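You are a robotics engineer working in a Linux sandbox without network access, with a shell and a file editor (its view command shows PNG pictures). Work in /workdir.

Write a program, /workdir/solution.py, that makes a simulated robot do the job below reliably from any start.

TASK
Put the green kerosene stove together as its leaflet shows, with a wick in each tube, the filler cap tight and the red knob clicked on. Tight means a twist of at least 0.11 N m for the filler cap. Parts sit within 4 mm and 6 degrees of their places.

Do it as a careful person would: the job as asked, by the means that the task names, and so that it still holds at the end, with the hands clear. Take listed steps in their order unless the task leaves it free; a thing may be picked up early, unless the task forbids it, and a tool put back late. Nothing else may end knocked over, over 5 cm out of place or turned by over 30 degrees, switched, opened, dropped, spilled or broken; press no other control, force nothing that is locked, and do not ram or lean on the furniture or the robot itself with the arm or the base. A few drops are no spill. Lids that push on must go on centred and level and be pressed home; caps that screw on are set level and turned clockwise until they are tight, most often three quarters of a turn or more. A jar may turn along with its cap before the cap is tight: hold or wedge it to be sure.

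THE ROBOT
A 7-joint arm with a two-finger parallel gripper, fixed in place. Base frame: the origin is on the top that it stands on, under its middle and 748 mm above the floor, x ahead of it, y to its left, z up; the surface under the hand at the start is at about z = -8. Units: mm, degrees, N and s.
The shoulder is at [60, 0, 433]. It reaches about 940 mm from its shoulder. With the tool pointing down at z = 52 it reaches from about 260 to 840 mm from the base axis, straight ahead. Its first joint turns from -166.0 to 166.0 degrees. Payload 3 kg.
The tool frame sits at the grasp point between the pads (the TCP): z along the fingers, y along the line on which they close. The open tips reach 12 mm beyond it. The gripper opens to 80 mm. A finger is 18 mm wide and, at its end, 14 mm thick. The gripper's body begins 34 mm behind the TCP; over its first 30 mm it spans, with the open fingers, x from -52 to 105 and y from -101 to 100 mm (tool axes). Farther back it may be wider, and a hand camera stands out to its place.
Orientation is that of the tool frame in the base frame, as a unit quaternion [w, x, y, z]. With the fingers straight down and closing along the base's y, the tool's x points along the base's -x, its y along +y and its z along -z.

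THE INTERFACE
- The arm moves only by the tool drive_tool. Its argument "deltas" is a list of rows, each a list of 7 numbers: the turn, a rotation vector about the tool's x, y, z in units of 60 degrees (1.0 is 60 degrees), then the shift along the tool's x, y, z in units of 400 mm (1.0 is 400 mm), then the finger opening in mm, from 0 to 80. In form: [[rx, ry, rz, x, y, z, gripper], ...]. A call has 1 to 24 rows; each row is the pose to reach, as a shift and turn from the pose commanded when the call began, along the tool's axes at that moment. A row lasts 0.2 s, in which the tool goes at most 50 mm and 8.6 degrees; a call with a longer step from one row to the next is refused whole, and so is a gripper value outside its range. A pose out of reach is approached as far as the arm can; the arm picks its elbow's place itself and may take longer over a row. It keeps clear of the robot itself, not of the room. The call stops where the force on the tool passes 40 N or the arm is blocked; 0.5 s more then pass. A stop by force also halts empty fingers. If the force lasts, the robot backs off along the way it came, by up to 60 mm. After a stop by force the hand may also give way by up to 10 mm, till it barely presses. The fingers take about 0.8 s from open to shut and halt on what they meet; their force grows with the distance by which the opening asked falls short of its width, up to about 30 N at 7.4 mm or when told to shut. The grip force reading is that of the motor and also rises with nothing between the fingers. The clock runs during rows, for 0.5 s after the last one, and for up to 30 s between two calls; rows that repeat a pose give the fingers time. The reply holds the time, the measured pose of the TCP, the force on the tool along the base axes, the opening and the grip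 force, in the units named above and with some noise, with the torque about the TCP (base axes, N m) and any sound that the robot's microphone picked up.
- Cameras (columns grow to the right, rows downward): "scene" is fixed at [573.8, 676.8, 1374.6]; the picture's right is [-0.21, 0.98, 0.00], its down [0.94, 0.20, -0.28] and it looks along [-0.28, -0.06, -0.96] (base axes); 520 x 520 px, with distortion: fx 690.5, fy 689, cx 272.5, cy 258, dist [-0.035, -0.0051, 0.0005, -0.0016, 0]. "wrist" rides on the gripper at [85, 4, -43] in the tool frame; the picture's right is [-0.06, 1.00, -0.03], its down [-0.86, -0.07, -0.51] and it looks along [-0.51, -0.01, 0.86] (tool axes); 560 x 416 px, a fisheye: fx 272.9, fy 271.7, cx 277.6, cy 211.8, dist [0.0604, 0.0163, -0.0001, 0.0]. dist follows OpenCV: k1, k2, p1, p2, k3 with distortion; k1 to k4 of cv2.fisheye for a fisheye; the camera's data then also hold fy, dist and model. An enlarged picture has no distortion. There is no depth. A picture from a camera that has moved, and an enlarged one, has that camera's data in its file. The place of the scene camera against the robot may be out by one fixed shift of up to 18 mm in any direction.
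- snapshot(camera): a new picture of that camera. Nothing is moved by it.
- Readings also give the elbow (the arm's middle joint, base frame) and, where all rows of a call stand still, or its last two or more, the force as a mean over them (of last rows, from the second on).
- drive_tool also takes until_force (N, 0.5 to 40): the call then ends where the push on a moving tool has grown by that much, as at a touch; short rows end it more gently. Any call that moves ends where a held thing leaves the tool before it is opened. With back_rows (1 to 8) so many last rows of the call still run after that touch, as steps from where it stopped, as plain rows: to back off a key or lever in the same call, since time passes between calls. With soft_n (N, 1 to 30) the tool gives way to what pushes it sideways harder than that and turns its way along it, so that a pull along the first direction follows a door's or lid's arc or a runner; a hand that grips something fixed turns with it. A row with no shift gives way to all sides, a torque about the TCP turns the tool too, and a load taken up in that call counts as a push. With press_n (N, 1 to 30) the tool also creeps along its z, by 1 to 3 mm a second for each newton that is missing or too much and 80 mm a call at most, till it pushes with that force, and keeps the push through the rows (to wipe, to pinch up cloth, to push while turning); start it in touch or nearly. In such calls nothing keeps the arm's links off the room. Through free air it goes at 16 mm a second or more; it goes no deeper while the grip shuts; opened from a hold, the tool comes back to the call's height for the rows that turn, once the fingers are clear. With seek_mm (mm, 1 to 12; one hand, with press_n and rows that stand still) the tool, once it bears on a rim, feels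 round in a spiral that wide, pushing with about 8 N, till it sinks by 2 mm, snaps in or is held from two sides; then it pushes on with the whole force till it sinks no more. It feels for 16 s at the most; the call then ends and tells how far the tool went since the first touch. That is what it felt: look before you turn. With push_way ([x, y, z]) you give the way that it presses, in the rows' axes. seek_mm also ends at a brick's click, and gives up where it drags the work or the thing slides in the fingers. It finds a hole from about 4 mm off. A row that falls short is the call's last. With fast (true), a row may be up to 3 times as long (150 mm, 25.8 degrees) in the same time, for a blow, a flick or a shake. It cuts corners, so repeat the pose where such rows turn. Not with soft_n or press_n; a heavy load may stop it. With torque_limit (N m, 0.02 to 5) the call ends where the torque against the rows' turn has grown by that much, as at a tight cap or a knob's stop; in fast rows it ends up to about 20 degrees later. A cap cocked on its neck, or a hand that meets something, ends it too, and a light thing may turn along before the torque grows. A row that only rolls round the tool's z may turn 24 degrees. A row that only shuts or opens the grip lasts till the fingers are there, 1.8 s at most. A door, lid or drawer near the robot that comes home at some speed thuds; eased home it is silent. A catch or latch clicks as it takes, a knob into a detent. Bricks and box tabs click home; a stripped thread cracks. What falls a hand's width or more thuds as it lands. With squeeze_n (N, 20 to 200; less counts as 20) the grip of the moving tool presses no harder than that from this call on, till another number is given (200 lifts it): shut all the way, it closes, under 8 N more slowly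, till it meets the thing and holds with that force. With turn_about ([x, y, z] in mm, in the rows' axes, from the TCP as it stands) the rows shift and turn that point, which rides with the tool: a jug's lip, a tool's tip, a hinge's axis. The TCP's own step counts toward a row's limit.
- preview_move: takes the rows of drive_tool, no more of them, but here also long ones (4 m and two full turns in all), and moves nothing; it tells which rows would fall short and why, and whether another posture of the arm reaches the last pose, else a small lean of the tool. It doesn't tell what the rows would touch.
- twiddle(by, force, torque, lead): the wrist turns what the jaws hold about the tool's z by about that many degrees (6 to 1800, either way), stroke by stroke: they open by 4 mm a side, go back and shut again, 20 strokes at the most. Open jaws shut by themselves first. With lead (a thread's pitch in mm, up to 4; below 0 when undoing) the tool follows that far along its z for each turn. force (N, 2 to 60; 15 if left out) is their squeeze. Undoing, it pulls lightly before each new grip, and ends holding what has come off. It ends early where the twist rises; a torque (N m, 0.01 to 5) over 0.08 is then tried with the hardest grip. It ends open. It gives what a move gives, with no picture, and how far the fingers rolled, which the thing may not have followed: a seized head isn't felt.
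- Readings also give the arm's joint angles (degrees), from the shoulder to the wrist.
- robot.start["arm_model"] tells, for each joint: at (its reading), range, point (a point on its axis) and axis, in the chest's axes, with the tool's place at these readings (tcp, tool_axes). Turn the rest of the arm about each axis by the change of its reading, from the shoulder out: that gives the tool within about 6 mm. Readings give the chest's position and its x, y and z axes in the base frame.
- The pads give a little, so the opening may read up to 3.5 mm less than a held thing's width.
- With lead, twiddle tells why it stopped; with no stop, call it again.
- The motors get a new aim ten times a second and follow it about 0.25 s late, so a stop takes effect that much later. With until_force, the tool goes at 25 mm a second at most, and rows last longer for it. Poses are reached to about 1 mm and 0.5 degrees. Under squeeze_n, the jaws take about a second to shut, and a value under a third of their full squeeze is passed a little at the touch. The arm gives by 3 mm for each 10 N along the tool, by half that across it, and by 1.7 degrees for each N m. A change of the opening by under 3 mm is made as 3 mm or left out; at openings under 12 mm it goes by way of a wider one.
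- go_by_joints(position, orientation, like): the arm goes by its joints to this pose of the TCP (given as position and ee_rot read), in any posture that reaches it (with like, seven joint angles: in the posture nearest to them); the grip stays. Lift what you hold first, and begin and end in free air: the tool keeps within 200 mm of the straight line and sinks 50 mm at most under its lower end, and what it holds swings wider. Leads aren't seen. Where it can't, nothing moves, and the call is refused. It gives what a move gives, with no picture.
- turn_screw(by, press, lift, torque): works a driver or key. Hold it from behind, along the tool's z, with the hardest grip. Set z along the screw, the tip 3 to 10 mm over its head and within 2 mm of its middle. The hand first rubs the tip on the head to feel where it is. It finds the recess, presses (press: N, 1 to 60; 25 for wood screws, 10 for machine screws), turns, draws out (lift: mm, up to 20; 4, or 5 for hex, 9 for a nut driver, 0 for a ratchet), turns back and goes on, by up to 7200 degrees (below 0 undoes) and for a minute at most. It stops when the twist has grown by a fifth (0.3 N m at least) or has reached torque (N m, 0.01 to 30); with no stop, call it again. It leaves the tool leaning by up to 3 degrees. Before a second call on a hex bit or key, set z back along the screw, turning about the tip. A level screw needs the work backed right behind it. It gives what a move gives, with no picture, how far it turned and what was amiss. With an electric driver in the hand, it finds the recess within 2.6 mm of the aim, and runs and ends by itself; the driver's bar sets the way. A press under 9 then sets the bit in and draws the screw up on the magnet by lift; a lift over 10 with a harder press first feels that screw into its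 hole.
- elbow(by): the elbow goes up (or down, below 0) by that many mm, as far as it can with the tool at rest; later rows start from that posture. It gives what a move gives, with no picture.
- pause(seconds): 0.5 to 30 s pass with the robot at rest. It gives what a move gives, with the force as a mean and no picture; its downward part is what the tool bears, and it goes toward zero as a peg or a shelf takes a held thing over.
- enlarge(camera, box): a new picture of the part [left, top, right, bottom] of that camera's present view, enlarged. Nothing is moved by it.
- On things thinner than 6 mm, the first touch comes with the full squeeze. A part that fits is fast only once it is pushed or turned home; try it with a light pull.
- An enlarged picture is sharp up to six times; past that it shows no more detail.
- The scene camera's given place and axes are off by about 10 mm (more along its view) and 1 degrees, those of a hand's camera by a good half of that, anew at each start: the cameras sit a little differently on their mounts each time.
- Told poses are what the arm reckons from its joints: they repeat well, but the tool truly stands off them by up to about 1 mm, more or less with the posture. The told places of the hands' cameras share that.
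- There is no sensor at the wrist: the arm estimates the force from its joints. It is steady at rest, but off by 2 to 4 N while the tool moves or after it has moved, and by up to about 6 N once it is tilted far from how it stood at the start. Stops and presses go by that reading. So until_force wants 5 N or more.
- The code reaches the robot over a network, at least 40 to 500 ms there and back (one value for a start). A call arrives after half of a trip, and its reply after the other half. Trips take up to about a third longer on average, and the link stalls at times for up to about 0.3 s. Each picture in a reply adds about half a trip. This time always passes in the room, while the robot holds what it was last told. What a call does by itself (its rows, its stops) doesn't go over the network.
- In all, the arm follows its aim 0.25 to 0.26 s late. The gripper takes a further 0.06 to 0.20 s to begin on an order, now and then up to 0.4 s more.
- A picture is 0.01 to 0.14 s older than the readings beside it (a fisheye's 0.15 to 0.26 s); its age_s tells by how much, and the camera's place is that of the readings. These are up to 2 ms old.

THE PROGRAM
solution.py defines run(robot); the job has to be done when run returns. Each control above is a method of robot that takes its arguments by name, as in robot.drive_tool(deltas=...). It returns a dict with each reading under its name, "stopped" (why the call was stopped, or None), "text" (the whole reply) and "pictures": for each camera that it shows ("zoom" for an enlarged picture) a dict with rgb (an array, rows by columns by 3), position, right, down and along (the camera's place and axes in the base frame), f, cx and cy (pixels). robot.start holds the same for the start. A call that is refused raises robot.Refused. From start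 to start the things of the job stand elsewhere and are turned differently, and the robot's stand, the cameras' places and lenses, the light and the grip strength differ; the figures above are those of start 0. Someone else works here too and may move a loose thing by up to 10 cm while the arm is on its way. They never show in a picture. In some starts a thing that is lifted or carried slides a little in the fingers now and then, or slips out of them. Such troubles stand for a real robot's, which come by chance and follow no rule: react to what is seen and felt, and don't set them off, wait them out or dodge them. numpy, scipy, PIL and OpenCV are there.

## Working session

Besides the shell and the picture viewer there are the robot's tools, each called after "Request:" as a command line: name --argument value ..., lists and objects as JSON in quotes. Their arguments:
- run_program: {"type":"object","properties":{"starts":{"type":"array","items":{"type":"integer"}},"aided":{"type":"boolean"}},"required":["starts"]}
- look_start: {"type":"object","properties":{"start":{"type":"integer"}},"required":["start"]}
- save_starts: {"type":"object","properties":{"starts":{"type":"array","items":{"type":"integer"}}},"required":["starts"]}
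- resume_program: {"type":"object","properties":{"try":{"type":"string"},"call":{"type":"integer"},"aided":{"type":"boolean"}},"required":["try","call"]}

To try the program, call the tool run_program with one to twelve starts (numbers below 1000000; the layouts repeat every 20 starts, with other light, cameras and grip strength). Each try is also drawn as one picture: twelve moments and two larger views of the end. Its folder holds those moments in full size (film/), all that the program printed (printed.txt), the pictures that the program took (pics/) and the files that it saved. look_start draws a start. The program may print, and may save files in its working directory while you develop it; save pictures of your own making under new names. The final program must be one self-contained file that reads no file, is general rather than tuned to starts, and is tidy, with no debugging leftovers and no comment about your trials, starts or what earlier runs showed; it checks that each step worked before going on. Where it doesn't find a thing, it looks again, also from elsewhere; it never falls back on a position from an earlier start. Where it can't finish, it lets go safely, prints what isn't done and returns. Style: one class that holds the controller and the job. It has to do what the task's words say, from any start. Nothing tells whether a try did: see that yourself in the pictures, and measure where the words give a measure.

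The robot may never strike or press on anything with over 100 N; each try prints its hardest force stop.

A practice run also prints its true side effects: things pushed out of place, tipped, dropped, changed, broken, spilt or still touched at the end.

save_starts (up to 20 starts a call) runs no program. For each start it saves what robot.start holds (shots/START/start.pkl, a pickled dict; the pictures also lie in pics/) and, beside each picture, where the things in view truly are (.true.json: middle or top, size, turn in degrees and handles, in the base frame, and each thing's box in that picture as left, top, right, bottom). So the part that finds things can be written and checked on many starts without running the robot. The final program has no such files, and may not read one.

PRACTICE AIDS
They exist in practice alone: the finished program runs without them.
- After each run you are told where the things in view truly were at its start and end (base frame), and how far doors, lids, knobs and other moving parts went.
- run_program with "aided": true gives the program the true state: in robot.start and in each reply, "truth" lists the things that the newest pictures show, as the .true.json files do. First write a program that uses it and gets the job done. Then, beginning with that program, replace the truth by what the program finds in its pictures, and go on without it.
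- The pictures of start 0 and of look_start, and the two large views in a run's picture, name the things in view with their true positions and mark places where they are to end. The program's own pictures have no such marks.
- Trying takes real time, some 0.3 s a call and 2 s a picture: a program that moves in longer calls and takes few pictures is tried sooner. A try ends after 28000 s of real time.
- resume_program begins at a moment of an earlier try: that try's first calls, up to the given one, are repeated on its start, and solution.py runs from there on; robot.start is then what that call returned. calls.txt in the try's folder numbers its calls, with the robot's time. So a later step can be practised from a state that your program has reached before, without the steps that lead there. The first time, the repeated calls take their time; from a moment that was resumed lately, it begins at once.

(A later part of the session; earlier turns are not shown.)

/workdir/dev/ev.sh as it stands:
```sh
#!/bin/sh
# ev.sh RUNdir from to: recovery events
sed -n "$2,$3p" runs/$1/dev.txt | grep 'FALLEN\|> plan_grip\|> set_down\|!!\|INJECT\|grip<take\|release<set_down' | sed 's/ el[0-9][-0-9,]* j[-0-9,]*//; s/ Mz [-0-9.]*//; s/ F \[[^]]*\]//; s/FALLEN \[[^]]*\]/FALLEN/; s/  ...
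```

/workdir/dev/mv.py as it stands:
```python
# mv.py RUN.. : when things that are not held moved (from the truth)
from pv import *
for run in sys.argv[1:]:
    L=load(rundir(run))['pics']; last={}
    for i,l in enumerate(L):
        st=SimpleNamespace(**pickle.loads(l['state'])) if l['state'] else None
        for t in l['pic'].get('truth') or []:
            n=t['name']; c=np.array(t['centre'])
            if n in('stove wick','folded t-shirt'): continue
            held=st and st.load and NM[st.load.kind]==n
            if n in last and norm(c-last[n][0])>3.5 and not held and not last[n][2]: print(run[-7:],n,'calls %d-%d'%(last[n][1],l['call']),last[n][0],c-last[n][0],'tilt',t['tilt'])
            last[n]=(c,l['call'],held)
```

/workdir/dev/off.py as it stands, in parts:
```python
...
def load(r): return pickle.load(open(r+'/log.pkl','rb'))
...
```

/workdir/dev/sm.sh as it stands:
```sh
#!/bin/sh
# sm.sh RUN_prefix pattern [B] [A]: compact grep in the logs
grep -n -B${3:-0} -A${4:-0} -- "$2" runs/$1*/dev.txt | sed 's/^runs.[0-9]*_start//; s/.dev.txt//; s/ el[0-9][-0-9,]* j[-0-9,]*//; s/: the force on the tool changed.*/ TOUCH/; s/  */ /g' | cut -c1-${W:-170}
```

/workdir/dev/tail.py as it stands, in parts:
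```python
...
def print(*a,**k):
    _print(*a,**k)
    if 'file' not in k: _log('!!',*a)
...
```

```bash
cd /workdir && sed -n 160,275p runs/036_start316/dev.txt | grep -v "tank 0.[0-3]" | cut -c1-210; cat runs/036_start316/printed.txt; python dev/mv.py runs/036_start316 2>&1 | tail
```

```text
146 t408 tighten<secure  [520.1 234.2  78.8] h-8 F [-0.3  0.6  0.9] Mz 0.08 g 39.6 0.1 el637,16 j32,37,-4,9,14,28
147 t410 follow<tighten<secure  [519.8 234.   78.6] h32 F [-0.2  1.9  1.7] Mz -0.04 g 39.6 0.0 el638,-9 j24,37,2,-5,14,-1
148 t416 tighten<secure twiddle [520.2 234.5  78.4] h-8 F [0.  1.2 0.4] Mz 0.07 g 45.2 0.1 el637,18 j32,37,-4,9,15,28 fingers rolled: 40.0 strokes: 1 STOP=None
149 t417 tighten<secure  [520.2 234.5  78.4] h-8 F [-0.2  0.8  0.5] Mz 0.07 g 39.2 0.1 el637,18 j32,37,-4,9,15,28
150 t419 follow<tighten<secure  [519.8 234.3  78.7] h32 F [-0.8  1.4 -1.3] Mz -0.03 g 39.2 0.0 el638,-10 j24,36,2,-6,14,-1
151 t426 tighten<secure twiddle [519.7 234.6  78.5] h-8 F [-0.6  0.4  1.8] Mz -0.06 g 45.6 0.0 el637,18 j32,37,-4,9,14,29 fingers rolled: 40.0 strokes: 1 STOP=None
152 t427 tighten<secure  [519.7 234.6  78.5] h-8 F [-0.8  0.3  1.7] Mz -0.06 g 38.6 0.0 el637,18 j32,37,-4,9,14,29
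153 t429 follow<tighten<secure  [519.8 234.   78.8] h32 F [-1.6 -0.2  1.2] Mz 0.03 g 38.6 0.1 el638,-11 j24,36,2,-6,14,-1
154 t435 tighten<secure twiddle [519.5 234.3  78.6] h-8 F [-0.6  0.3  0.4] Mz -0.03 g 45.8 0.0 el638,17 j32,37,-4,9,14,29 fingers rolled: 40.0 strokes: 1 STOP=None
155 t436 tighten<secure  [519.5 234.3  78.6] h-8 F [-0.6  0.2  0.6] Mz -0.02 g 38.8 0.2 el638,17 j32,37,-4,9,14,29
156 t438 follow<tighten<secure  [520.3 234.7  79.3] h32 F [-1.2  1.1  0.7] Mz 0.09 g 38.8 0.1 el638,-12 j24,36,3,-6,14,-1
157 t445 tighten<secure twiddle [520.7 234.3  79.2] h-8 F [-1.   3.5 -0.8] Mz 0.02 g 46.2 0.1 el638,16 j32,37,-3,8,14,28 fingers rolled: 40.0 strokes: 1 STOP=None
158 t446 tighten<secure  [520.7 234.3  79.2] h-8 F [-1.1  3.3 -0.6] Mz 0.01 g 39.2 0.0 el638,16 j32,37,-3,8,14,28
159 t449 follow<tighten<secure  [519.8 234.8  78.9] h32 F [-0.8  2.1  1.1] Mz 0.07 g 39.2 0.0 el638,-11 j24,36,2,-6,15,-0
160 t461 tighten<secure twiddle [520.  234.9  78.6] h27 F [-0.6  1.4 -0.4] Mz -0.02 g 45.6 0.2 el638,-7 j25,37,2,-4,14,4 fingers rolled: 2.0 strokes: 2 stopped: the twist at the wrist rose to the torque asked f
161 t462 grip<twist<tighten  [520.  234.9  78.6] h27 F [-0.3  1.2 -0.3] Mz -0.02 g 29.2 23.7 el638,-7 j25,37,2,-4,14,4
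162 t464 twist<tighten<secure  [520.  234.9  78.6] h21 F [-0.2  2.3  1.5] Mz 0.17 g 29.2 24.3 el638,-4 j26,36,1,-2,14,8
163 t465 release<twist<tighten  [520.  234.8  78.5] h21 F [-0.2  1.7  1.2] Mz -0.05 g 37.2 0.1 el638,-3 j26,37,1,-2,14,8
  > twist 0.22
164 t468 follow<fly<inspect  [523.6 229.1 201.2] h21 F [-1.3  3.1 -0.8] Mz -0.09 g 37.2 0.0 el708,-3 j24,18,2,-1,28,7
   #37 track_tank<locate tank 0.95 [433.4 219.8  -8.3] tilt 0.0 yaw 99.9 err [ 0.4 -0.2 -0.1] tilt 0 yaw -0.1 
   #37 locate<secure cap 0.92 [520.1 235.   56.1] tilt 0.7  err [ 0.  -0.1 -0.7] tilt 0 
   #37 locate<secure cap 0.92 [520.1 235.   56.1] tilt 0.7  err [ 0.  -0.1 -0.7] tilt 0 
  > plan_grip knob cost 6.9 strain 5.1 turn 124 tilt 7 slant 7
  > plan_grip knob cost 6.9 strain 5.1 turn 124 tilt 7 slant 7
166 t479 follow<fly<take  [514.8 -72.9 166. ] h160 F [-1.2  1.8  0. ] Mz -0.01 g 42.2 0.2 el702,-61 j-40,21,28,-18,30,-157
   #38 confirm<take knob 0.92 [514.8 -72.9  -8.3] tilt 0.0  err [-0.2  0.1 -0.2] tilt 0 
   #38 confirm<take knob 0.92 [514.8 -72.8  -8.3] tilt 0.0  err [-0.2  0.2 -0.2] tilt 0 
168 t485 follow<feel<lower  [515.  -73.2  51.3] h160 F [-2.3  1.1  1.2] Mz 0.06 g 42.2 0.0 el626,-75 j-30,40,15,-30,19,-149
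   #39 confirm<take knob 0.91 [515.  -72.8  -8.3] tilt 0.0  err [-0.   0.2 -0.2] tilt 0 
   #39 confirm<take knob 0.91 [515.  -72.8  -8.3] tilt 0.0  err [-0.   0.2 -0.2] tilt 0 
170 t490 follow<feel<lower  [515.8 -73.4  11.3] h160 F [1.6 0.5 0.9] Mz 0.08 g 42.2 0.2 el594,-73 j-28,46,12,-32,16,-147
171 t492 grip<take<pick  [515.7 -73.6  11.3] h160 F [1.4 0.7 0. ] Mz 0.05 g 26.6 26.9 el595,-70 j-27,46,12,-33,16,-146
172 t493 follow<rise<take  [515.5 -73.6  40.9] h160 F [-0.2  0.  -0.7] Mz -0.02 g 26.6 27.1 el619,-69 j-28,41,13,-30,18,-148
  > plan_turn cost 4.1
173 t499 follow<fly<place  [377.7 287.7 142.1] h120 F [-3.5  1.3  1.3] Mz -0.04 g 26.4 27.3 el702,-61 j12,21,25,-8,11,-77
   #40 track_load<line_up knob 0.96 [377.8 287.6 121.5] tilt 3.3  err [0.5 0.1 0.6] tilt 4 slide [-0.3 -0.3  1.1] [-0.4  3.4  0.1]
   #40 track_load<line_up knob 0.96 [377.7 287.8 121.4] tilt 3.5  err [0.4 0.3 0.5] tilt 4 slide [-0.6 -0.3  1.3] [-0.3  3.6  0.1]
   #40 track_tank<line_up tank 0.88 [433.1 220.   -8.3] tilt 0.0 yaw 99.7 err [ 0.1  0.  -0.1] tilt 0 yaw -0.3 
175 t502 follow<place  [377.3 287.2 142. ] h120 F [0.4 0.4 1.5] Mz -0.02 g 26.4 26.8 el699,-77 j5,22,30,-5,10,-81
176 t504 follow<feel<lower  [377.1 287.1  97.2] h120 F [ 0.1 -0.5  0.7] Mz 0.03 g 26.4 27.2 el668,-83 j13,30,22,-9,4,-79
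   #41 track_load<line_up knob 0.15 [376.7 287.9  77.1] tilt 0.4  err [ 0.7 -0.1  0.2] tilt 0 slide [-0.   0.  -0.2] [-0.   0.3 -0. ]
   #41 track_load<line_up knob 0.48 [376.1 288.9  82.4] tilt 9.3  err [-0.6  2.2  5.4] tilt 0 slide [-5.3 -0.1 -4.6] [-0.2  9.2  0.1]
   #41 track_tank<line_up tank 0.56 [433.2 220.1  -8.3] tilt 0.0 yaw 99.9 err [ 0.2  0.1 -0.1] tilt 0 yaw -0.1 
178 t509 follow<settle<place  [378.3 283.8  91.7] h120 F [-1.1  2.4 -0.1] Mz -0.05 g 26.4 27.0 el648,-139 j-3,36,33,-9,3,-86 stopped in row 3: the force on the tool passed its limit at 
179 t511 follow<feel<place  [378.3 284.6  89.3] h120 F [-1.3 -2.1  2.4] Mz -0.03 g 26.6 27.2 el647,-136 j-2,36,32,-10,2,-86 stopped in row 4: the force on the tool passed its limit at 
180 t512 follow<feel<place  [378.3 284.9  89. ] h120 F [-2.4  1.7 -0.2] Mz -0.09 g 26.6 27.0 el646,-138 j-2,36,32,-10,2,-86 stopped in row 2: the force on the tool changed by as much a
181 t513 place  [378.  285.2  88.5] h121 F [-0.7  2.4  3.7] Mz 0.1 g 26.6 27.0 el647,-136 j-2,36,32,-10,2,-86 stopped in row 3: the force on the tool passed its limit at 
182 t517 place  [377.5 283.9  83.1] h120 F [-0.7  1.4  1.6] Mz -0.07 g 26.8 27.2 el648,-120 j4,36,28,-10,0,-84 the tool went since the first touch: [-0.7, -1.2, -5.5] stopped in row 4: it sank and bears again, 
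!! red knob: it did not go down into its seat
183 t518 follow<rise<withdraw  [377.5 284.1 113.2] h120 F [-0.8  0.4  0.2] Mz -0.15 g 26.8 27.1 el671,-118 j-2,30,33,-9,4,-84
184 t522 follow<fly<withdraw  [377.1 283.4 299.9] h120 F [ 0.1 -0.1  0.3] Mz -0.08 g 26.8 27.1 el746,-91 j-83,18,119,-1,34,-83
  > plan_turn cost 6.0
185 t528 follow<fly<place  [374.8 291.5 127.2] h-32 F [0.5 2.8 0.6] Mz -0.09 g 26.8 26.9 el617,232 j116,46,-52,62,18,44
186 t530 follow<fly<place  [373.9 292.7  97.8] h-60 F [-1.  -0.1 -0.5] Mz 0.15 g 26.8 27.3 el568,261 j117,56,-54,60,34,74
   #42 track_load<line_up knob 0.54 [376.3 288.2  83.3] tilt 2.0  err [ 0.1 -1.5  2.4] tilt 24 slide [ 0.1 -0.1 -0.5] [ 0.  -2.1  0. ]
   #42 track_load<line_up knob 0.49 [376.  288.6  81.3] tilt 16.6  err [ 1.3 -3.6  0. ] tilt 24 slide [-3.6 -0.1  1.9] [ 0.1 16.5  0. ]
   #42 track_tank<line_up tank 0.81 [434.1 215.4  -8.3] tilt 0.0 yaw 99.6 err [-0.9  0.4 -0.1] tilt 0 yaw -0.4 
188 t532 follow<place  [375.5 288.3  97.8] h-60 F [-0.4  2.2 -0.1] Mz 0.0 g 26.8 27.0 el575,255 j116,55,-53,62,32,71
189 t533 follow<feel<lower  [375.2 287.2  91.4] h-60 F [-0.6  2.1  2.7] Mz 0.1 g 26.8 27.2 el572,255 j115,55,-52,63,32,71
   #43 track_load<line_up knob 0.45 [377.7 282.8  77. ] tilt 1.8  err [ 0.4 -1.   3.1] tilt 25 slide [-0.1 -0.2  0.2] [-0.8 -1.3  0.4]
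   #43 track_load<line_up knob 0.37 [378.2 281.8  77.2] tilt 1.4  err [ 1.3 -2.4  3.3] tilt 25 slide [-2.  -0.1  0.4] [-0.4  1.5  0.2]
   #43 track_tank<line_up tank 0.78 [433.8 215.5  -8.3] tilt 0.0 yaw 99.6 err [-1.2  0.5 -0.1] tilt 0 yaw -0.4 
191 t535 follow<settle<place  [376.3 287.2  91.4] h-60 F [-0.3 -2.2  4.6] Mz 0.07 g 26.8 26.7 el577,250 j113,54,-52,63,33,70
192 t536 follow<settle<place  [376.2 287.2  91.4] h-60 F [ 1.7 -1.9  3.8] Mz 0.08 g 26.8 26.8 el577,249 j114,54,-52,63,33,70
193 t538 follow<settle<place  [376.2 287.3  91.4] h-60 F [ 1.5 -1.8  3.8] Mz 0.08 g 26.8 26.8 el577,249 j114,54,-52,63,33,70
194 t539 follow<feel<place  [375.6 288.1  91.2] h-60 F [-0.1  3.   0.3] Mz 0.05 g 26.8 27.6 el577,249 j114,54,-52,63,33,70 stopped in row 2: the force on the tool changed by as much a
195 t540 follow<feel<place  [374.9 288.5  91.6] h-60 F [-0.2  2.6 -1.1] Mz 0.26 g 26.8 27.1 el578,249 j113,54,-52,63,32,69 stopped in row 3: the force on the tool changed by as much a
196 t541 place  [374.6 289.5  91. ] h-60 F [-2.5  1.3  8.1] Mz 0.05 g 26.8 26.9 el578,248 j114,54,-52,63,32,70
197 t547 place  [376.4 285.7  78.9] h-59 F [-1.2  1.2  1.2] Mz 0.0 g 26.8 27.2 el574,245 j111,54,-49,66,29,66 the tool went since the first touch: [1.9, -3.7, -12.2] stopped in row 4: it sank and bears again, o
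198 t549 release<place  [376.4 285.7  78.9] h-59 F [-1.2  1.7 -0.6] Mz 0.0 g 34.8 0.1 el574,246 j111,54,-49,66,29,66
199 t550 follow<rise<place  [376.4 285.2 103.3] h-59 F [-1.5  2.4  0.4] Mz -0.13 g 34.8 0.2 el592,244 j114,51,-53,62,30,68
200 t555 follow<swing<fly  [375.3 285.9 379.6] h-59 F [-1.4  1.9  0.1] Mz -0.11 g 34.8 0.0 el718,159 j160,34,-120,33,60,75
201 t561 go_by_joints<swing<fly go_by_joints [446.7 348.  400.4] h-58 F [-1.   0.3  0.9] Mz 0.12 g 34.8 0.1 el752,2 j31,-3,11,1,57,100
202 t564 follow<fly<inspect  [373.3 280.1 203. ] h-59 F [-1.2  2.7  0.5] Mz 0.09 g 34.8 0.1 el738,-8 j31,6,10,-4,21,104
   #44 track_tank<locate tank 0.85 [434.6 215.2  -8.3] tilt 0.0 yaw 99.8 err [-0.4  0.2 -0.1] tilt 0 yaw -0.2 
   #44 locate knob 0.99 [377.7 283.3  60.2] tilt 0.1  err [-0.3  0.3 -0.7] tilt 0 
   #44 locate knob 0.99 [377.7 283.4  60.3] tilt 0.3  err [-0.3  0.3 -0.6] tilt 0 
204 t571 follow<fly<press  [377.8 284.2 153.4] h80 F [-0.2  1.4  1.2] Mz -0.13 g 34.8 0.0 el705,-79 j2,20,33,-37,18,-11
205 t574 follow<feel<lower  [377.4 283.6  95.9] h80 F [-1.   2.   1.7] Mz 0.22 g 0.0 20.9 el666,-89 j12,30,20,-52,12,1
206 t576 follow<feel<press  [378.1 284.2  91.2] h80 F [-1.   3.1  1. ] Mz 0.0 g 0.0 21.1 el662,-88 j13,31,19,-53,12,1 stopped in row 5: the force on the tool changed by as much a
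207 t577 follow<feel<press  [378.2 283.4  91.5] h80 F [-1.   3.4 -0.6] Mz -0.11 g 0.0 21.0 el662,-88 j13,31,19,-53,12,1 stopped in row 3: the force on the tool changed by as much a
208 t580 press<secure  [378.8 284.   91.1] h80 F [-3.6  0.9 14.4] Mz -0.08 g 0.0 21.0 el662,-89 j13,31,19,-53,12,1
209 t582 press<secure  [378.4 283.9  90. ] h80 F [-4.7 -0.1 20. ] Mz -0.02 g 0.0 21.3 el661,-88 j13,32,19,-53,12,1 heard: snap
210 t584 follow<rise<press  [377.9 283.2 118.1] h80 F [-1.7  0.8 -0.7] Mz -0.06 g 0.0 21.2 el682,-89 j8,27,25,-47,15,-4
211 t586 follow<fly<inspect  [384.  283.3 199.8] h80 F [-0.4  0.8 -1.1] Mz -0.1 g 0.0 20.8 el730,-57 j-9,12,46,-23,23,-22
   #45 track_tank<locate tank 0.85 [434.8 215.4  -8.3] tilt 0.0 yaw 99.8 err [-0.2  0.4 -0.1] tilt 0 yaw -0.2 
   #45 locate<secure knob 0.96 [377.7 283.9  59.5] tilt 0.5  err [-0.2  0.8 -0.4] tilt 0 
   #45 locate<secure knob 0.96 [377.7 283.7  59.6] tilt 0.4  err [-0.2  0.7 -0.3] tilt 0 
  > plan_grip wick cost 3.3 strain 3.3 turn 35 tilt 0 slant 0
  > plan_grip wick cost 2.0 strain 2.0 turn 127 tilt 0 slant 0
  > plan_grip wick cost 11.2 strain 5.9 turn -43 tilt 21 slant 21
  > plan_grip wick cost 8.9 strain 8.9 turn 140 tilt 0 slant 0
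  > plan_grip wick cost 0.1 strain 0.1 turn 35 tilt 0 slant 0
  > plan_grip wick cost 0.3 strain 0.3 turn 52 tilt 0 slant 0
red knob: it did not go down into its seat
outer sleeve: it isn't where it was
The stove is put together.
tart316 filler cap calls 89-165 [520. 234.  69.] [ 0.  1. -4.] tilt 0
tart316 stove tank calls 177-187 [433. 220.  51.] [ 2. -5.  0.] tilt 0
tart316 filler cap calls 177-187 [520. 235.  65.] [ 2. -5.  0.] tilt 0
tart316 outer flame sleeve calls 375-377 [595. 497.  43.] [17. 85.  0.] tilt 0
```

```bash
cd /workdir && ls runs/036_start316; grep -n "^ *1[78][0-9]\b" runs/036_start316/calls.txt | sed -n 6,14p | cut -c1-400; python - <<'E'
import pickle
s=pickle.load(open('shots/42/start.pkl','rb'))
for j in s['arm_model']['joints'] if 'joints' in s['arm_model'] else s['arm_model']: print(j)
E
K=1.5 python dev/pv.py 036_start316 2 40 41 42 43
```

```text
calls.txt
dev.txt
film
film.png
log.pkl
pics
printed.txt
solution.py
175:175 501.5 s drive_tool
176:176 504.2 s drive_tool
177:177 504.7 s snapshot
178:178 509.3 s drive_tool
179:179 510.7 s drive_tool
180:180 511.8 s drive_tool
181:181 513.0 s drive_tool
182:182 516.8 s drive_tool
183:183 518.5 s drive_tool
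at
range
point
axis
slides
tcp
tool_axes
```

View /workdir/v/a.png

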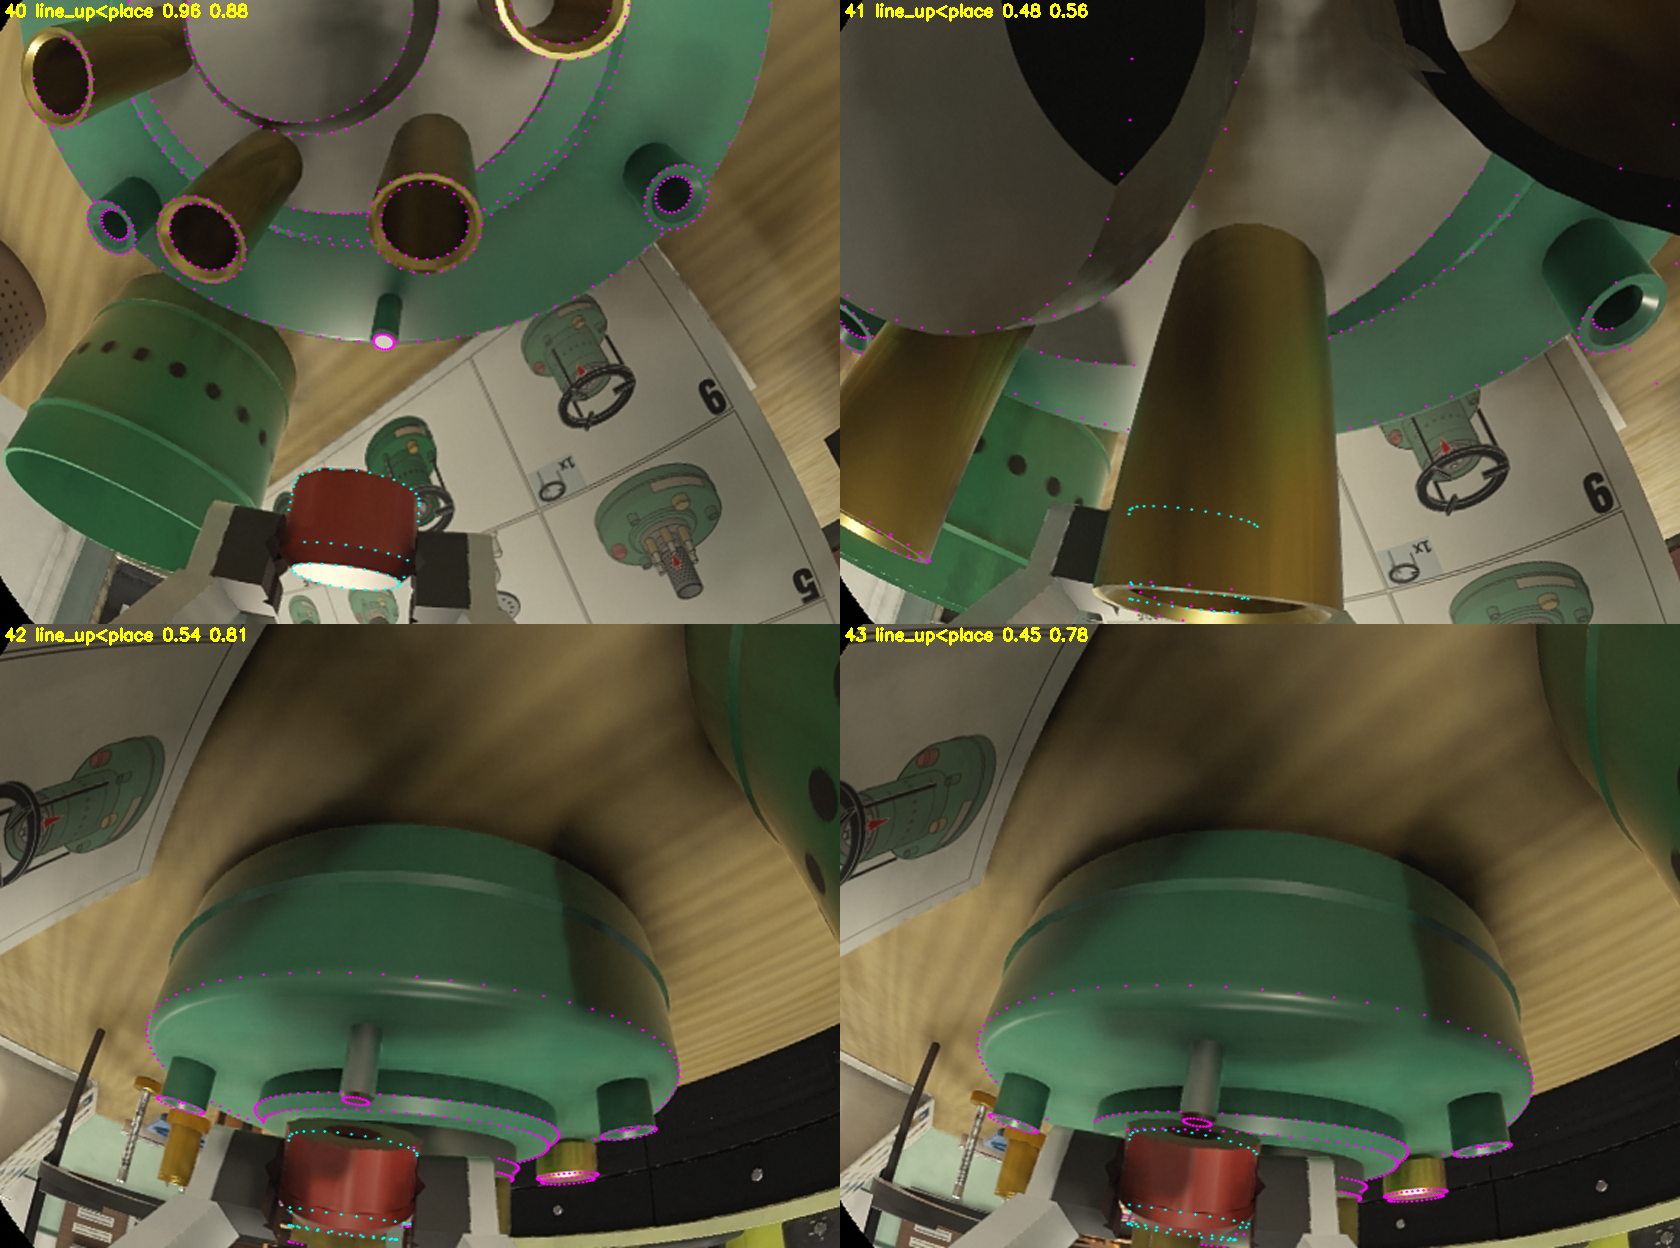

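```bash
cd /workdir && python - <<'E'
import pickle
s=pickle.load(open('shots/42/start.pkl','rb'))
print(s['arm_model']['range'])
E
n=$(grep -n 'grip<take' runs/036_start315/dev.txt | head -1 | cut -d: -f1); sed -n "$n,+135p" runs/036_start315/dev.txt | grep -v "tank 0.[0-3]" | sed 's/ el[0-9][-0-9,]* j[-0-9,]*//' | cut -c1-170 | head -50; python dev/mv.py runs/036_start315 2>&1 | head -5
```

```text
[[-164.0, 164.0], [-99.0, 99.0], [-164.0, 164.0], [6.0, 174.0], [-164.0, 164.0], [-33.0, 179.0], [-209.0, 119.0]]
79 t207 grip<take<pick  [317.2 559.9  10.4] h-170 F [0.8 0.5 1.1] Mz 0.11 g 29.6 34.2
80 t208 follow<rise<take  [317.1 559.8  40.7] h-170 F [ 0.2 -1.5 -3.3] Mz -0.03 g 29.6 34.8
  > plan_turn cost 2.2
81 t211 follow<fly<place  [216.3 526.2  97.5] h-158 F [ 0.5  0.  -1. ] Mz 0.06 g 29.6 34.5
   #35 track_load<line_up cap 1.00 [215.2 525.9  77.8] tilt 0.4  err [ 0.3 -0.1 -0.1] tilt 0 slide [-1. -0.  1.] [ 0.1 -0.3  0. ]
   #35 track_load<line_up cap 0.98 [214.8 525.7  77.5] tilt 0.5  err [-0.1 -0.3 -0.3] tilt 0 slide [-1.4 -0.   1.2] [ 0.1 -0.4  0. ]
   #35 track_tank<line_up tank 0.43 [141.5 481.6  -8.3] tilt 0.0 yaw 121.4 err [50.5  9.6  0.5] tilt 0 yaw -0.6 
83 t216 follow<place  [217.4 528.   97.2] h-158 F [ 0.9 -0.3 -0.2] Mz 0.03 g 29.6 33.5
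84 t217 follow<feel<lower  [217.  527.5  93.5] h-159 F [1.3 0.3 0.1] Mz 0.18 g 29.6 33.6
   #36 track_load<line_up cap 0.99 [215.8 527.2  73.3] tilt 0.3  err [-0.1  0.2 -0.6] tilt 0 slide [-0.3  0.   0.1] [ 0.1 -0.2  0. ]
   #36 track_load<line_up cap 0.99 [215.5 527.   73.1] tilt 0.5  err [-0.4  0.1 -0.8] tilt 0 slide [-0.6  0.   0.3] [ 0.1 -0.3 -0. ]
   #36 track_tank<line_up tank 0.46 [138.8 457.4  -8.3] tilt 0.0 yaw -145.6 err [ 47.8 -14.6   0.5] tilt 0 yaw -27.6 
   #36 track_tank<line_up tank 0.46 [138.8 457.4  -8.3] tilt 0.0 yaw -145.6 err [ 47.8 -14.6   0.5] tilt 0 yaw -27.6 
   #36 track_tank<line_up tank 0.42 [138.8 457.4  -8.3] tilt 0.0 yaw -85.6 err [ 47.8 -14.6   0.5] tilt 0 yaw 32.4 
   #36 track_tank<line_up tank 0.45 [138.8 457.4  -8.3] tilt 0.0 yaw -25.6 err [ 47.8 -14.6   0.5] tilt 0 yaw -27.6 
   #36 track_tank<line_up tank 0.40 [138.8 457.4  -8.3] tilt 0.0 yaw 34.4 err [ 47.8 -14.6   0.5] tilt 0 yaw 32.4 
   #36 track_tank<line_up tank 0.43 [138.8 457.4  -8.3] tilt 0.0 yaw 94.4 err [ 47.8 -14.6   0.5] tilt 0 yaw -27.6 
   #36 track_tank<line_up tank 0.40 [138.8 457.4  -8.3] tilt 0.0 yaw 154.4 err [ 47.8 -14.6   0.5] tilt 0 yaw 32.4 
!! filler cap: the tank isn't where it was
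86 t222 follow<rise<withdraw  [217.1 527.3 123. ] h-159 F [ 1.  -0.4 -1.3] Mz 0.01 g 29.6 34.2
87 t226 follow<fly<withdraw  [217. 527. 300.] h-159 F [ 0.2 -0.2 -1.5] Mz 0.07 g 29.6 33.7
  > plan_turn cost 1.7
88 t231 follow<fly<place  [215.9 526.5  98.2] h49 F [-0.5  0.  -0.2] Mz 0.15 g 29.6 34.0
89 t232 follow<fly<place  [215.3 526.2  99.1] h41 F [-0.5  0.2 -1.6] Mz 0.12 g 29.6 33.9
   #37 track_load<line_up cap 0.96 [216.4 527.1  79.1] tilt 0.1  err [ 0.4  0.1 -0.8] tilt 0 slide [-0.2  0.   0.1] [-0.   0.1 -0. ]
   #37 track_load<line_up cap 0.96 [216.5 527.2  78.9] tilt 0.0  err [ 0.5  0.2 -0.9] tilt 0 slide [-0.4  0.   0.2] [-0. -0. -0.]
   #37 track_tank<line_up tank 0.82 [ 91.  472.2  -8.3] tilt 0.0 yaw -127.7 err [0.  0.2 0.5] tilt 0 yaw -9.7 
   #37 track_tank<line_up tank 0.82 [ 91.  472.2  -8.3] tilt 0.0 yaw -127.7 err [0.  0.2 0.5] tilt 0 yaw -9.7 
   #37 track_tank<line_up tank 0.65 [ 91.  472.2  -8.3] tilt 0.0 yaw -67.7 err [0.  0.2 0.5] tilt 0 yaw 50.3 
   #37 track_tank<line_up tank 0.73 [ 91.  472.2  -8.3] tilt 0.0 yaw -7.7 err [0.  0.2 0.5] tilt 0 yaw -9.7 
   #37 track_tank<line_up tank 0.63 [ 91.  472.2  -8.3] tilt 0.0 yaw 52.3 err [0.  0.2 0.5] tilt 0 yaw 50.3 
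   #37 track_tank<line_up tank 0.61 [ 91.  472.2  -8.3] tilt 0.0 yaw 112.3 err [0.  0.2 0.5] tilt 0 yaw -9.7 
   #37 track_tank<line_up tank 0.62 [ 91.  472.2  -8.3] tilt 0.0 yaw 172.3 err [0.  0.2 0.5] tilt 0 yaw 50.3 
!! filler cap: the tank has been moved
91 t237 follow<rise<withdraw  [215.3 526.4 128.7] h41 F [ 0.6 -1.6 -1.9] Mz 0.01 g 29.6 33.9
92 t240 follow<fly<withdraw  [215.2 525.7 300.1] h41 F [ 1.5 -0.5 -0.6] Mz 0.1 g 29.6 33.9
  > plan_turn cost 4.8
93 t245 follow<fly<place  [ 22.2 525.  140.3] h122 F [ 1.4 -0.2  0. ] Mz 0.15 g 29.6 34.2
   #38 track_load<line_up cap 0.99 [ 22.3 525.8 120.5] tilt 0.2  err [ 0.2 -0.2 -0.3] tilt 0 slide [ 0.5  0.  -0.2] [ 0.1  0.3 -0. ]
   #38 track_load<line_up cap 0.99 [ 22.3 525.8 120.6] tilt 0.2  err [ 0.3 -0.2 -0.3] tilt 0 slide [ 0.5  0.  -0.3] [ 0.1  0.3 -0. ]
   #38 track_tank<line_up tank 0.48 [ 91.  472.3  -8.3] tilt 0.0 yaw -126.8 err [-0.   0.3  0.5] tilt 0 yaw -8.8 
   #38 track_tank<line_up tank 0.85 [ 90.7 472.3  -8.3] tilt 0.0 yaw 122.4 err [-0.3  0.3  0.5] tilt 0 yaw 0.4 
   #38 track_tank<line_up tank 0.85 [ 90.7 472.3  -8.3] tilt 0.0 yaw 122.4 err [-0.3  0.3  0.5] tilt 0 yaw 0.4 
   #38 track_tank<line_up tank 0.68 [ 90.7 472.3  -8.3] tilt 0.0 yaw -177.6 err [-0.3  0.3  0.5] tilt 0 yaw -59.6 
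   #38 track_tank<line_up tank 0.79 [ 90.7 472.3  -8.3] tilt 0.0 yaw -117.6 err [-0.3  0.3  0.5] tilt 0 yaw 0.4 
   #38 track_tank<line_up tank 0.70 [ 90.7 472.3  -8.3] tilt 0.0 yaw -57.6 err [-0.3  0.3  0.5] tilt 0 yaw -59.6 
   #38 track_tank<line_up tank 0.82 [ 90.7 472.3  -8.3] tilt 0.0 yaw 2.4 err [-0.3  0.3  0.5] tilt 0 yaw 0.4 
   #38 track_tank<line_up tank 0.71 [ 90.7 472.3  -8.3] tilt 0.0 yaw 62.4 err [-0.3  0.3  0.5] tilt 0 yaw -59.6 
95 t250 follow<place  [ 14.4 512.4 140. ] h132 F [ 0.8  0.5 -1.1] Mz -0.02 g 29.6 34.5
96 t253 follow<feel<lower  [ 14.  512.   93.4] h132 F [-0.2 -1.  -0.5] Mz 0.16 g 29.6 34.3
tart315 stove tank calls 73-75 [141. 481.  50.] [-50.  -9.   0.] tilt 0
tart315 filler cap calls 103-121 [ 14. 513.  67.] [-7. -5. -2.] tilt 23
```

```bash
cd /workdir && cat runs/036_start314/printed.txt; W=170 dev/sm.sh 036_start314 '!! red' 16 3; python dev/mv.py runs/036_start314 2>&1 | head; dev/ev.sh 036_start314 1 400 | head -40
```

```text
red knob: the hand met something on its way down
pot stand: it isn't where it was
pot stand: it was not found
pot stand: it was not found
pot stand: it was not found
pot stand: it was not found
pot stand: it was not found
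Stopped: the pot stand could not be put on. Not done: pot stand
255-211 t635 go_by_joints<swing<hover go_by_joints [ 394.8 -378.8 342.7] h-49 F [-0.8 -3.2 1.4] Mz -0.22 g 29.3 0.0
256-213 t638 go_by_joints<swing<hover go_by_joints [ 321.9 -293.7 359. ] h-49 F [ 0.7 -1.1 -0.3] Mz 0.11 g 29.3 0.1
257-215 t641 go_by_joints<swing<hover go_by_joints [ 436. -119. 358.9] h-18 F [-0.2 -3.4 -1.1] Mz -0.19 g 29.3 0.1
258- FALLEN [ 313.9 -292.7 -0.4] #49 stand q0.96 [ 314. -292.3 73.7] tilt 0 err [ 0. 0.7 -0.3] tilt 0
259- FALLEN [ 313.9 -292.7 54.6] #49 stand q0.58 [ 353.4 -316.4 103.2] tilt 61 err [ 39.4 -23.4 29.2] tilt 0
260- FALLEN [ 313.9 -292.7 109.6] #49 stand q0.77 [ 314. -292.9 185.9] tilt 180 err [ 0. 0.1 111.9] tilt 0
261- > plan_grip knob cost 36.9 strain 29.9 turn 144 tilt 28 slant 28
262- > plan_grip knob cost 36.9 strain 29.9 turn 144 tilt 28 slant 28
263- > plan_grip spreader cost 11.4 strain 6.2 turn 127 tilt 21 slant 21
264- > plan_grip knob cost 36.9 strain 29.9 turn 144 tilt 28 slant 28
265-217 t677 follow<fly<take [ 442.7 -287.8 191.3] h130 F [-0.2 0.4 -1.8] Mz -0.16 g 42.2 0.2
266-218 t678 follow<fly<take [ 438. -312.4 191.4] h150 F [ 0.8 -3.6 -0.3] Mz -0.13 g 42.2 0.1
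267- #53 confirm<take knob 0.95 [ 435.9 -310.4 -0.4] tilt 0.0 err [-0.1 0.6 -0.1] tilt 0 
268- #53 confirm<take knob 0.95 [ 435.8 -310.4 -0.4] tilt 0.0 err [-0.2 0.6 -0.1] tilt 0 
269-220 t685 follow<feel<lower [ 438.3 -311.6 71. ] h150 F [ 0.7 -4.1 0.3] Mz -0.26 g 42.2 0.1 stopped in row 14 TOUCH
270-221 t686 follow<feel<lower [ 439. -312.2 70.8] h150 F [ 1. -1.7 1. ] Mz -0.15 g 42.2 0.2 stopped in row 3 TOUCH
271:!! red knob: the hand met something on its way down
272-222 t688 follow<rise<withdraw [ 437.9 -311.3 100.4] h150 F [-1. -3.3 -1. ] Mz -0.31 g 42.2 0.0
273-223 t692 follow<fly<withdraw [ 436.7 -311.3 300. ] h150 F [-0.5 -0.9 -0.4] Mz -0.22 g 42.2 0.2
274-224 t696 follow<fly<inspect [435.5 -38.8 215.3] h150 F [-0.1 -1.2 0.7] Mz -0.16 g 42.2 0.0
tart314 filler cap calls 114-193 [ 537. -154.   78.] [ 0.  0. -4.] tilt 0
tart314 pot stand calls 526-532 [614. 237.  74.] [-14.  26.  14.] tilt 27
 > plan_grip cap cost 49.3 strain 45.8 turn -5 tilt 14 slant 14
 > plan_grip cap cost 15.3 strain 15.3 turn -45 tilt 0 slant 0
 > plan_grip stand cost 1.9 strain 1.9 turn 36 tilt 0 slant 0
79 t228 grip<take<pick [ 282.6 -333.3 134.5] h25 g 21.3 35.2
 > set_down stand cost 81.7 (best 81.7) turn -1 tilt 0 part tilt 0 [ 313.2 -292.8]
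85 t251 release<set_down<pick [ 290. -379.9 134.6] h-15 g 29.3 0.1
 FALLEN #36 stand q0.96 [ 313.3 -292.5 73.7] tilt 0 err [ 0.3 0.5 -0.3] tilt 0
 FALLEN #36 stand q0.60 [ 301.1 -303.4 64.1] tilt 15 err [-11.9 -10.4 -9.9] tilt 0
 FALLEN #36 stand q0.78 [ 313.5 -292.9 185.9] tilt 180 err [ 0.5 0.1 111.9] tilt 0
 > plan_grip cap cost 15.6 strain 15.6 turn -45 tilt 0 slant 0
102 t315 grip<take<pick [291.6 -82.9 18.3] h-20 g 29.3 35.1
 > plan_grip knob cost 34.1 strain 27.1 turn 144 tilt 28 slant 28
 > plan_grip spreader cost 11.4 strain 6.1 turn 127 tilt 21 slant 21
 > plan_grip knob cost 0.7 strain 0.7 turn 75 tilt 0 slant 0
 > plan_grip stand cost 1.7 strain 1.7 turn -1 tilt 0 slant 0
199 t601 grip<take<pick [ 290.5 -379.1 132.4] h-15 g 21.3 35.4
 > set_down stand cost 91.6 (best 91.6) turn -1 tilt 0 part tilt 0 [ 313.9 -292.7]
205 t622 release<set_down<pick [ 290.1 -379.4 132.3] h-15 g 29.3 0.2
 FALLEN #49 stand q0.96 [ 314. -292.3 73.7] tilt 0 err [ 0. 0.7 -0.3] tilt 0
 FALLEN #49 stand q0.58 [ 353.4 -316.4 103.2] tilt 61 err [ 39.4 -23.4 29.2] tilt 0
 FALLEN #49 stand q0.77 [ 314. -292.9 185.9] tilt 180 err [ 0. 0.1 111.9] tilt 0
 > plan_grip knob cost 36.9 strain 29.9 turn 144 tilt 28 slant 28
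 > plan_grip spreader cost 11.4 strain 6.2 turn 127 tilt 21 slant 21
 > plan_grip knob cost 36.9 strain 29.9 turn 144 tilt 28 slant 28
!! red knob: the hand met something on its way down
 FALLEN #78 knob q0.74 [ 436.4 -310.3 8.8] tilt 3 err [ 0.4 0.7 -0.2] tilt 0
 FALLEN nothing
 > plan_grip knob cost 41.1 strain 34.1 turn 145 tilt 28 slant 28
 > plan_grip knob cost 0.7 strain 0.7 turn 75 tilt 0 slant 0
 > plan_grip stand cost 1.7 strain 1.7 turn -2 tilt 0 slant 0
 > plan_grip knob cost 41.1 strain 34.1 turn 145 tilt 28 slant 28
 > plan_grip spreader cost 11.5 strain 6.2 turn 127 tilt 21 slant 21
 > plan_grip stand cost 1.7 strain 1.7 turn -2 tilt 0 slant 0
318 t964 grip<take<pick [ 289.6 -379.3 134.1] h-16 g 21.3 34.3
 > set_down stand cost 139.8 (best 139.8) turn -2 tilt 0 part tilt 1 [613.6 237.3]
326 t1003 release<set_down<pick [691.6 192.3 133.9] h60 g 29.3 0.0
 FALLEN #99 stand q0.95 [613.2 237. 73.3] tilt 0 err [-0.8 0. -0.7] tilt 0
 > plan_grip knob cost 0.7 strain 0.7 turn 75 tilt 0 slant 0
```

```bash
cd /workdir && grep -n "^5[23][0-9] " runs/036_start314/dev.txt | sed 's/ el[0-9][-0-9,]* j[-0-9,]*//' | cut -c1-150 | sed -n 1,16p; ls runs/036_start314/film | head -20; cat dev/t_tt.py | head -30; cat dev/off.py | head -40
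```

```text
694:520 t1480 follow<fly<inspect  [ 450.1 -119.   316.9] h20 F [-0.1 -1.  -2.4] Mz -0.19 g 22.4 0.2
700:522 t1492 follow<fly<take  [731.7 105.9 195.2] h38 F [-0.3 -3.2  0.8] Mz -0.02 g 16.3 0.1
701:523 t1494 follow<fly<take  [759.9 154.6 196.3] h40 F [-0.6 -1.9  0.7] Mz -0.17 g 16.3 0.1
704:525 t1498 follow<feel<lower  [761.1 155.1 146.3] h41 F [ 0.  -2.4  0.4] Mz 0.15 g 16.3 0.0
707:527 t1502 follow<feel<lower  [760.6 154.  106.3] h39 F [ 1.  -2.1 -0.1] Mz 0.15 g 16.3 0.1
708:528 t1503 grip<take<pick  [760.7 153.8 106.5] h39 F [ 0.6 -0.4  0.6] Mz 0.02 g 2.7 34.8
709:529 t1505 follow<rise<take  [760.3 153.7 135.1] h39 F [-0.9 -1.9 -3.3] Mz -0.07 g 2.7 35.6
711:530 t1511 follow<fly<place  [590.4 -95.7 265.2] h26 F [-0.4  0.9 -2. ] Mz -0.01 g 2.7 35.0
712:531 t1513 follow<fly<place  [ 470.2 -168.4  295.9] h20 F [ 1.  -0.6 -1. ] Mz 0.11 g 2.7 35.4
716:533 t1516 follow<place  [ 470.3 -168.8  296.5] h19 F [-1.1 -2.4 -1.7] Mz 0.04 g 2.7 35.0
717:534 t1520 follow<feel<lower  [ 470.4 -168.9  201.8] h19 F [-0.1 -2.1  0.5] Mz 0.09 g 2.7 34.9
721:536 t1523 follow<feel<place  [ 470.3 -168.9  190.8] h19 F [ 0.  -1.2 -0.2] Mz 0.02 g 2.3 34.8
722:537 t1524 release<place  [ 470.4 -168.9  190.8] h19 F [ 0.3 -0.5  1.4] Mz 0.02 g 10.3 0.1
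723:538 t1526 follow<rise<place  [ 470.4 -168.7  216. ] h19 F [-1.1 -1.  -1. ] Mz -0.17 g 10.3 0.2
724:539 t1528 follow<fly<inspect  [ 449.6 -120.1  263.5] h39 F [ 1.2 -1.9 -1.3] Mz -0.12 g 10.3 0.0
00_0s.png
01_56s.png
02_130s.png
03_321s.png
04_510s.png
05_801s.png
06_1137s.png
07_1403s.png
08_1730s.png
09_2462s.png
10_3071s.png
11_3795s.png
from pv import *
def job(st):
    j=StoveJob.__new__(StoveJob); j.__dict__.update(vars(st)); return j
l=load('runs/033_start303')['pics'][43]; v,st=getview(l); v.screens=l['fits'][0][3]; j=job(st); print(j.track_tank(v),j.tank[:3,3],bearing(j.tank[:,0]))
L=load('runs/033_start301')['pics']
for i in (43,110,148,179,223):
    l=L[i]; v,st=getview(l); j=job(st); j.look=lambda *a:v; m,p,q,_=l['fits'][0]; part=min(j.loose,key=lambda x:apart(x.pose,p)); t=time.time()
    try: j.confirm(part); print(i,q,support(v,m,part.pose),part.pose[:3,3]-p[:3,3],time.time()-t)
    except RuntimeError as e: print(i,e)
import pickle,glob,sys,time,os
os.environ.setdefault('OMP_NUM_THREADS','1'); os.environ.setdefault('OPENBLAS_NUM_THREADS','1')
for f in sorted(glob.glob('/workdir/src/[0-9]*.py')): exec(compile(open(f).read(),f,'exec'))
np.set_printoptions(precision=2,suppress=True,linewidth=170)
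RUNS=sorted(glob.glob('runs/011_*')+glob.glob('runs/012_*'))
NM={'cap':'filler cap','knob':'wick knob','spreader':'flame spreader','stand':'pot stand','shield':'heat shield','outer':'outer flame sleeve','inner':'inner flame sleeve','wick':'stove wick','tank':'stove tank'}
def load(r): return pickle.load(open(r+'/log.pkl','rb'))
def overlay(view,model,pose,im=None,col=(255,255,0)):
    if im is None: im=np.ascontiguousarray(view.lens['rgb'][...,::-1])
    for u in project(view,carry(pose,outline(model,pose,view)[0])): cv2.circle(im,tuple(np.round(u*16).astype(int).tolist()),14,col,-1,cv2.LINE_AA,4)
    return im
def mont(ims,cols,out='v/a.png',s=1):
    h=max(i.shape[0] for i in ims); w=max(i.shape[1] for i in ims)
    ims=[cv2.copyMakeBorder(i,0,h-i.shape[0],0,w-i.shape[1],cv2.BORDER_CONSTANT) for i in ims]
    while len(ims)%cols: ims.append(np.zeros_like(ims[0]))
    m=np.vstack([np.hstack(ims[k:k+cols]) for k in range(0,len(ims),cols)])
    cv2.imwrite(out,cv2.resize(m,None,fx=s,fy=s,interpolation=cv2.INTER_AREA))
def pmap(f,xs):
    import multiprocessing as mp
    cv2.setNumThreads(0)
    with mp.Pool(2) as p: return p.map(f,xs,1)
```

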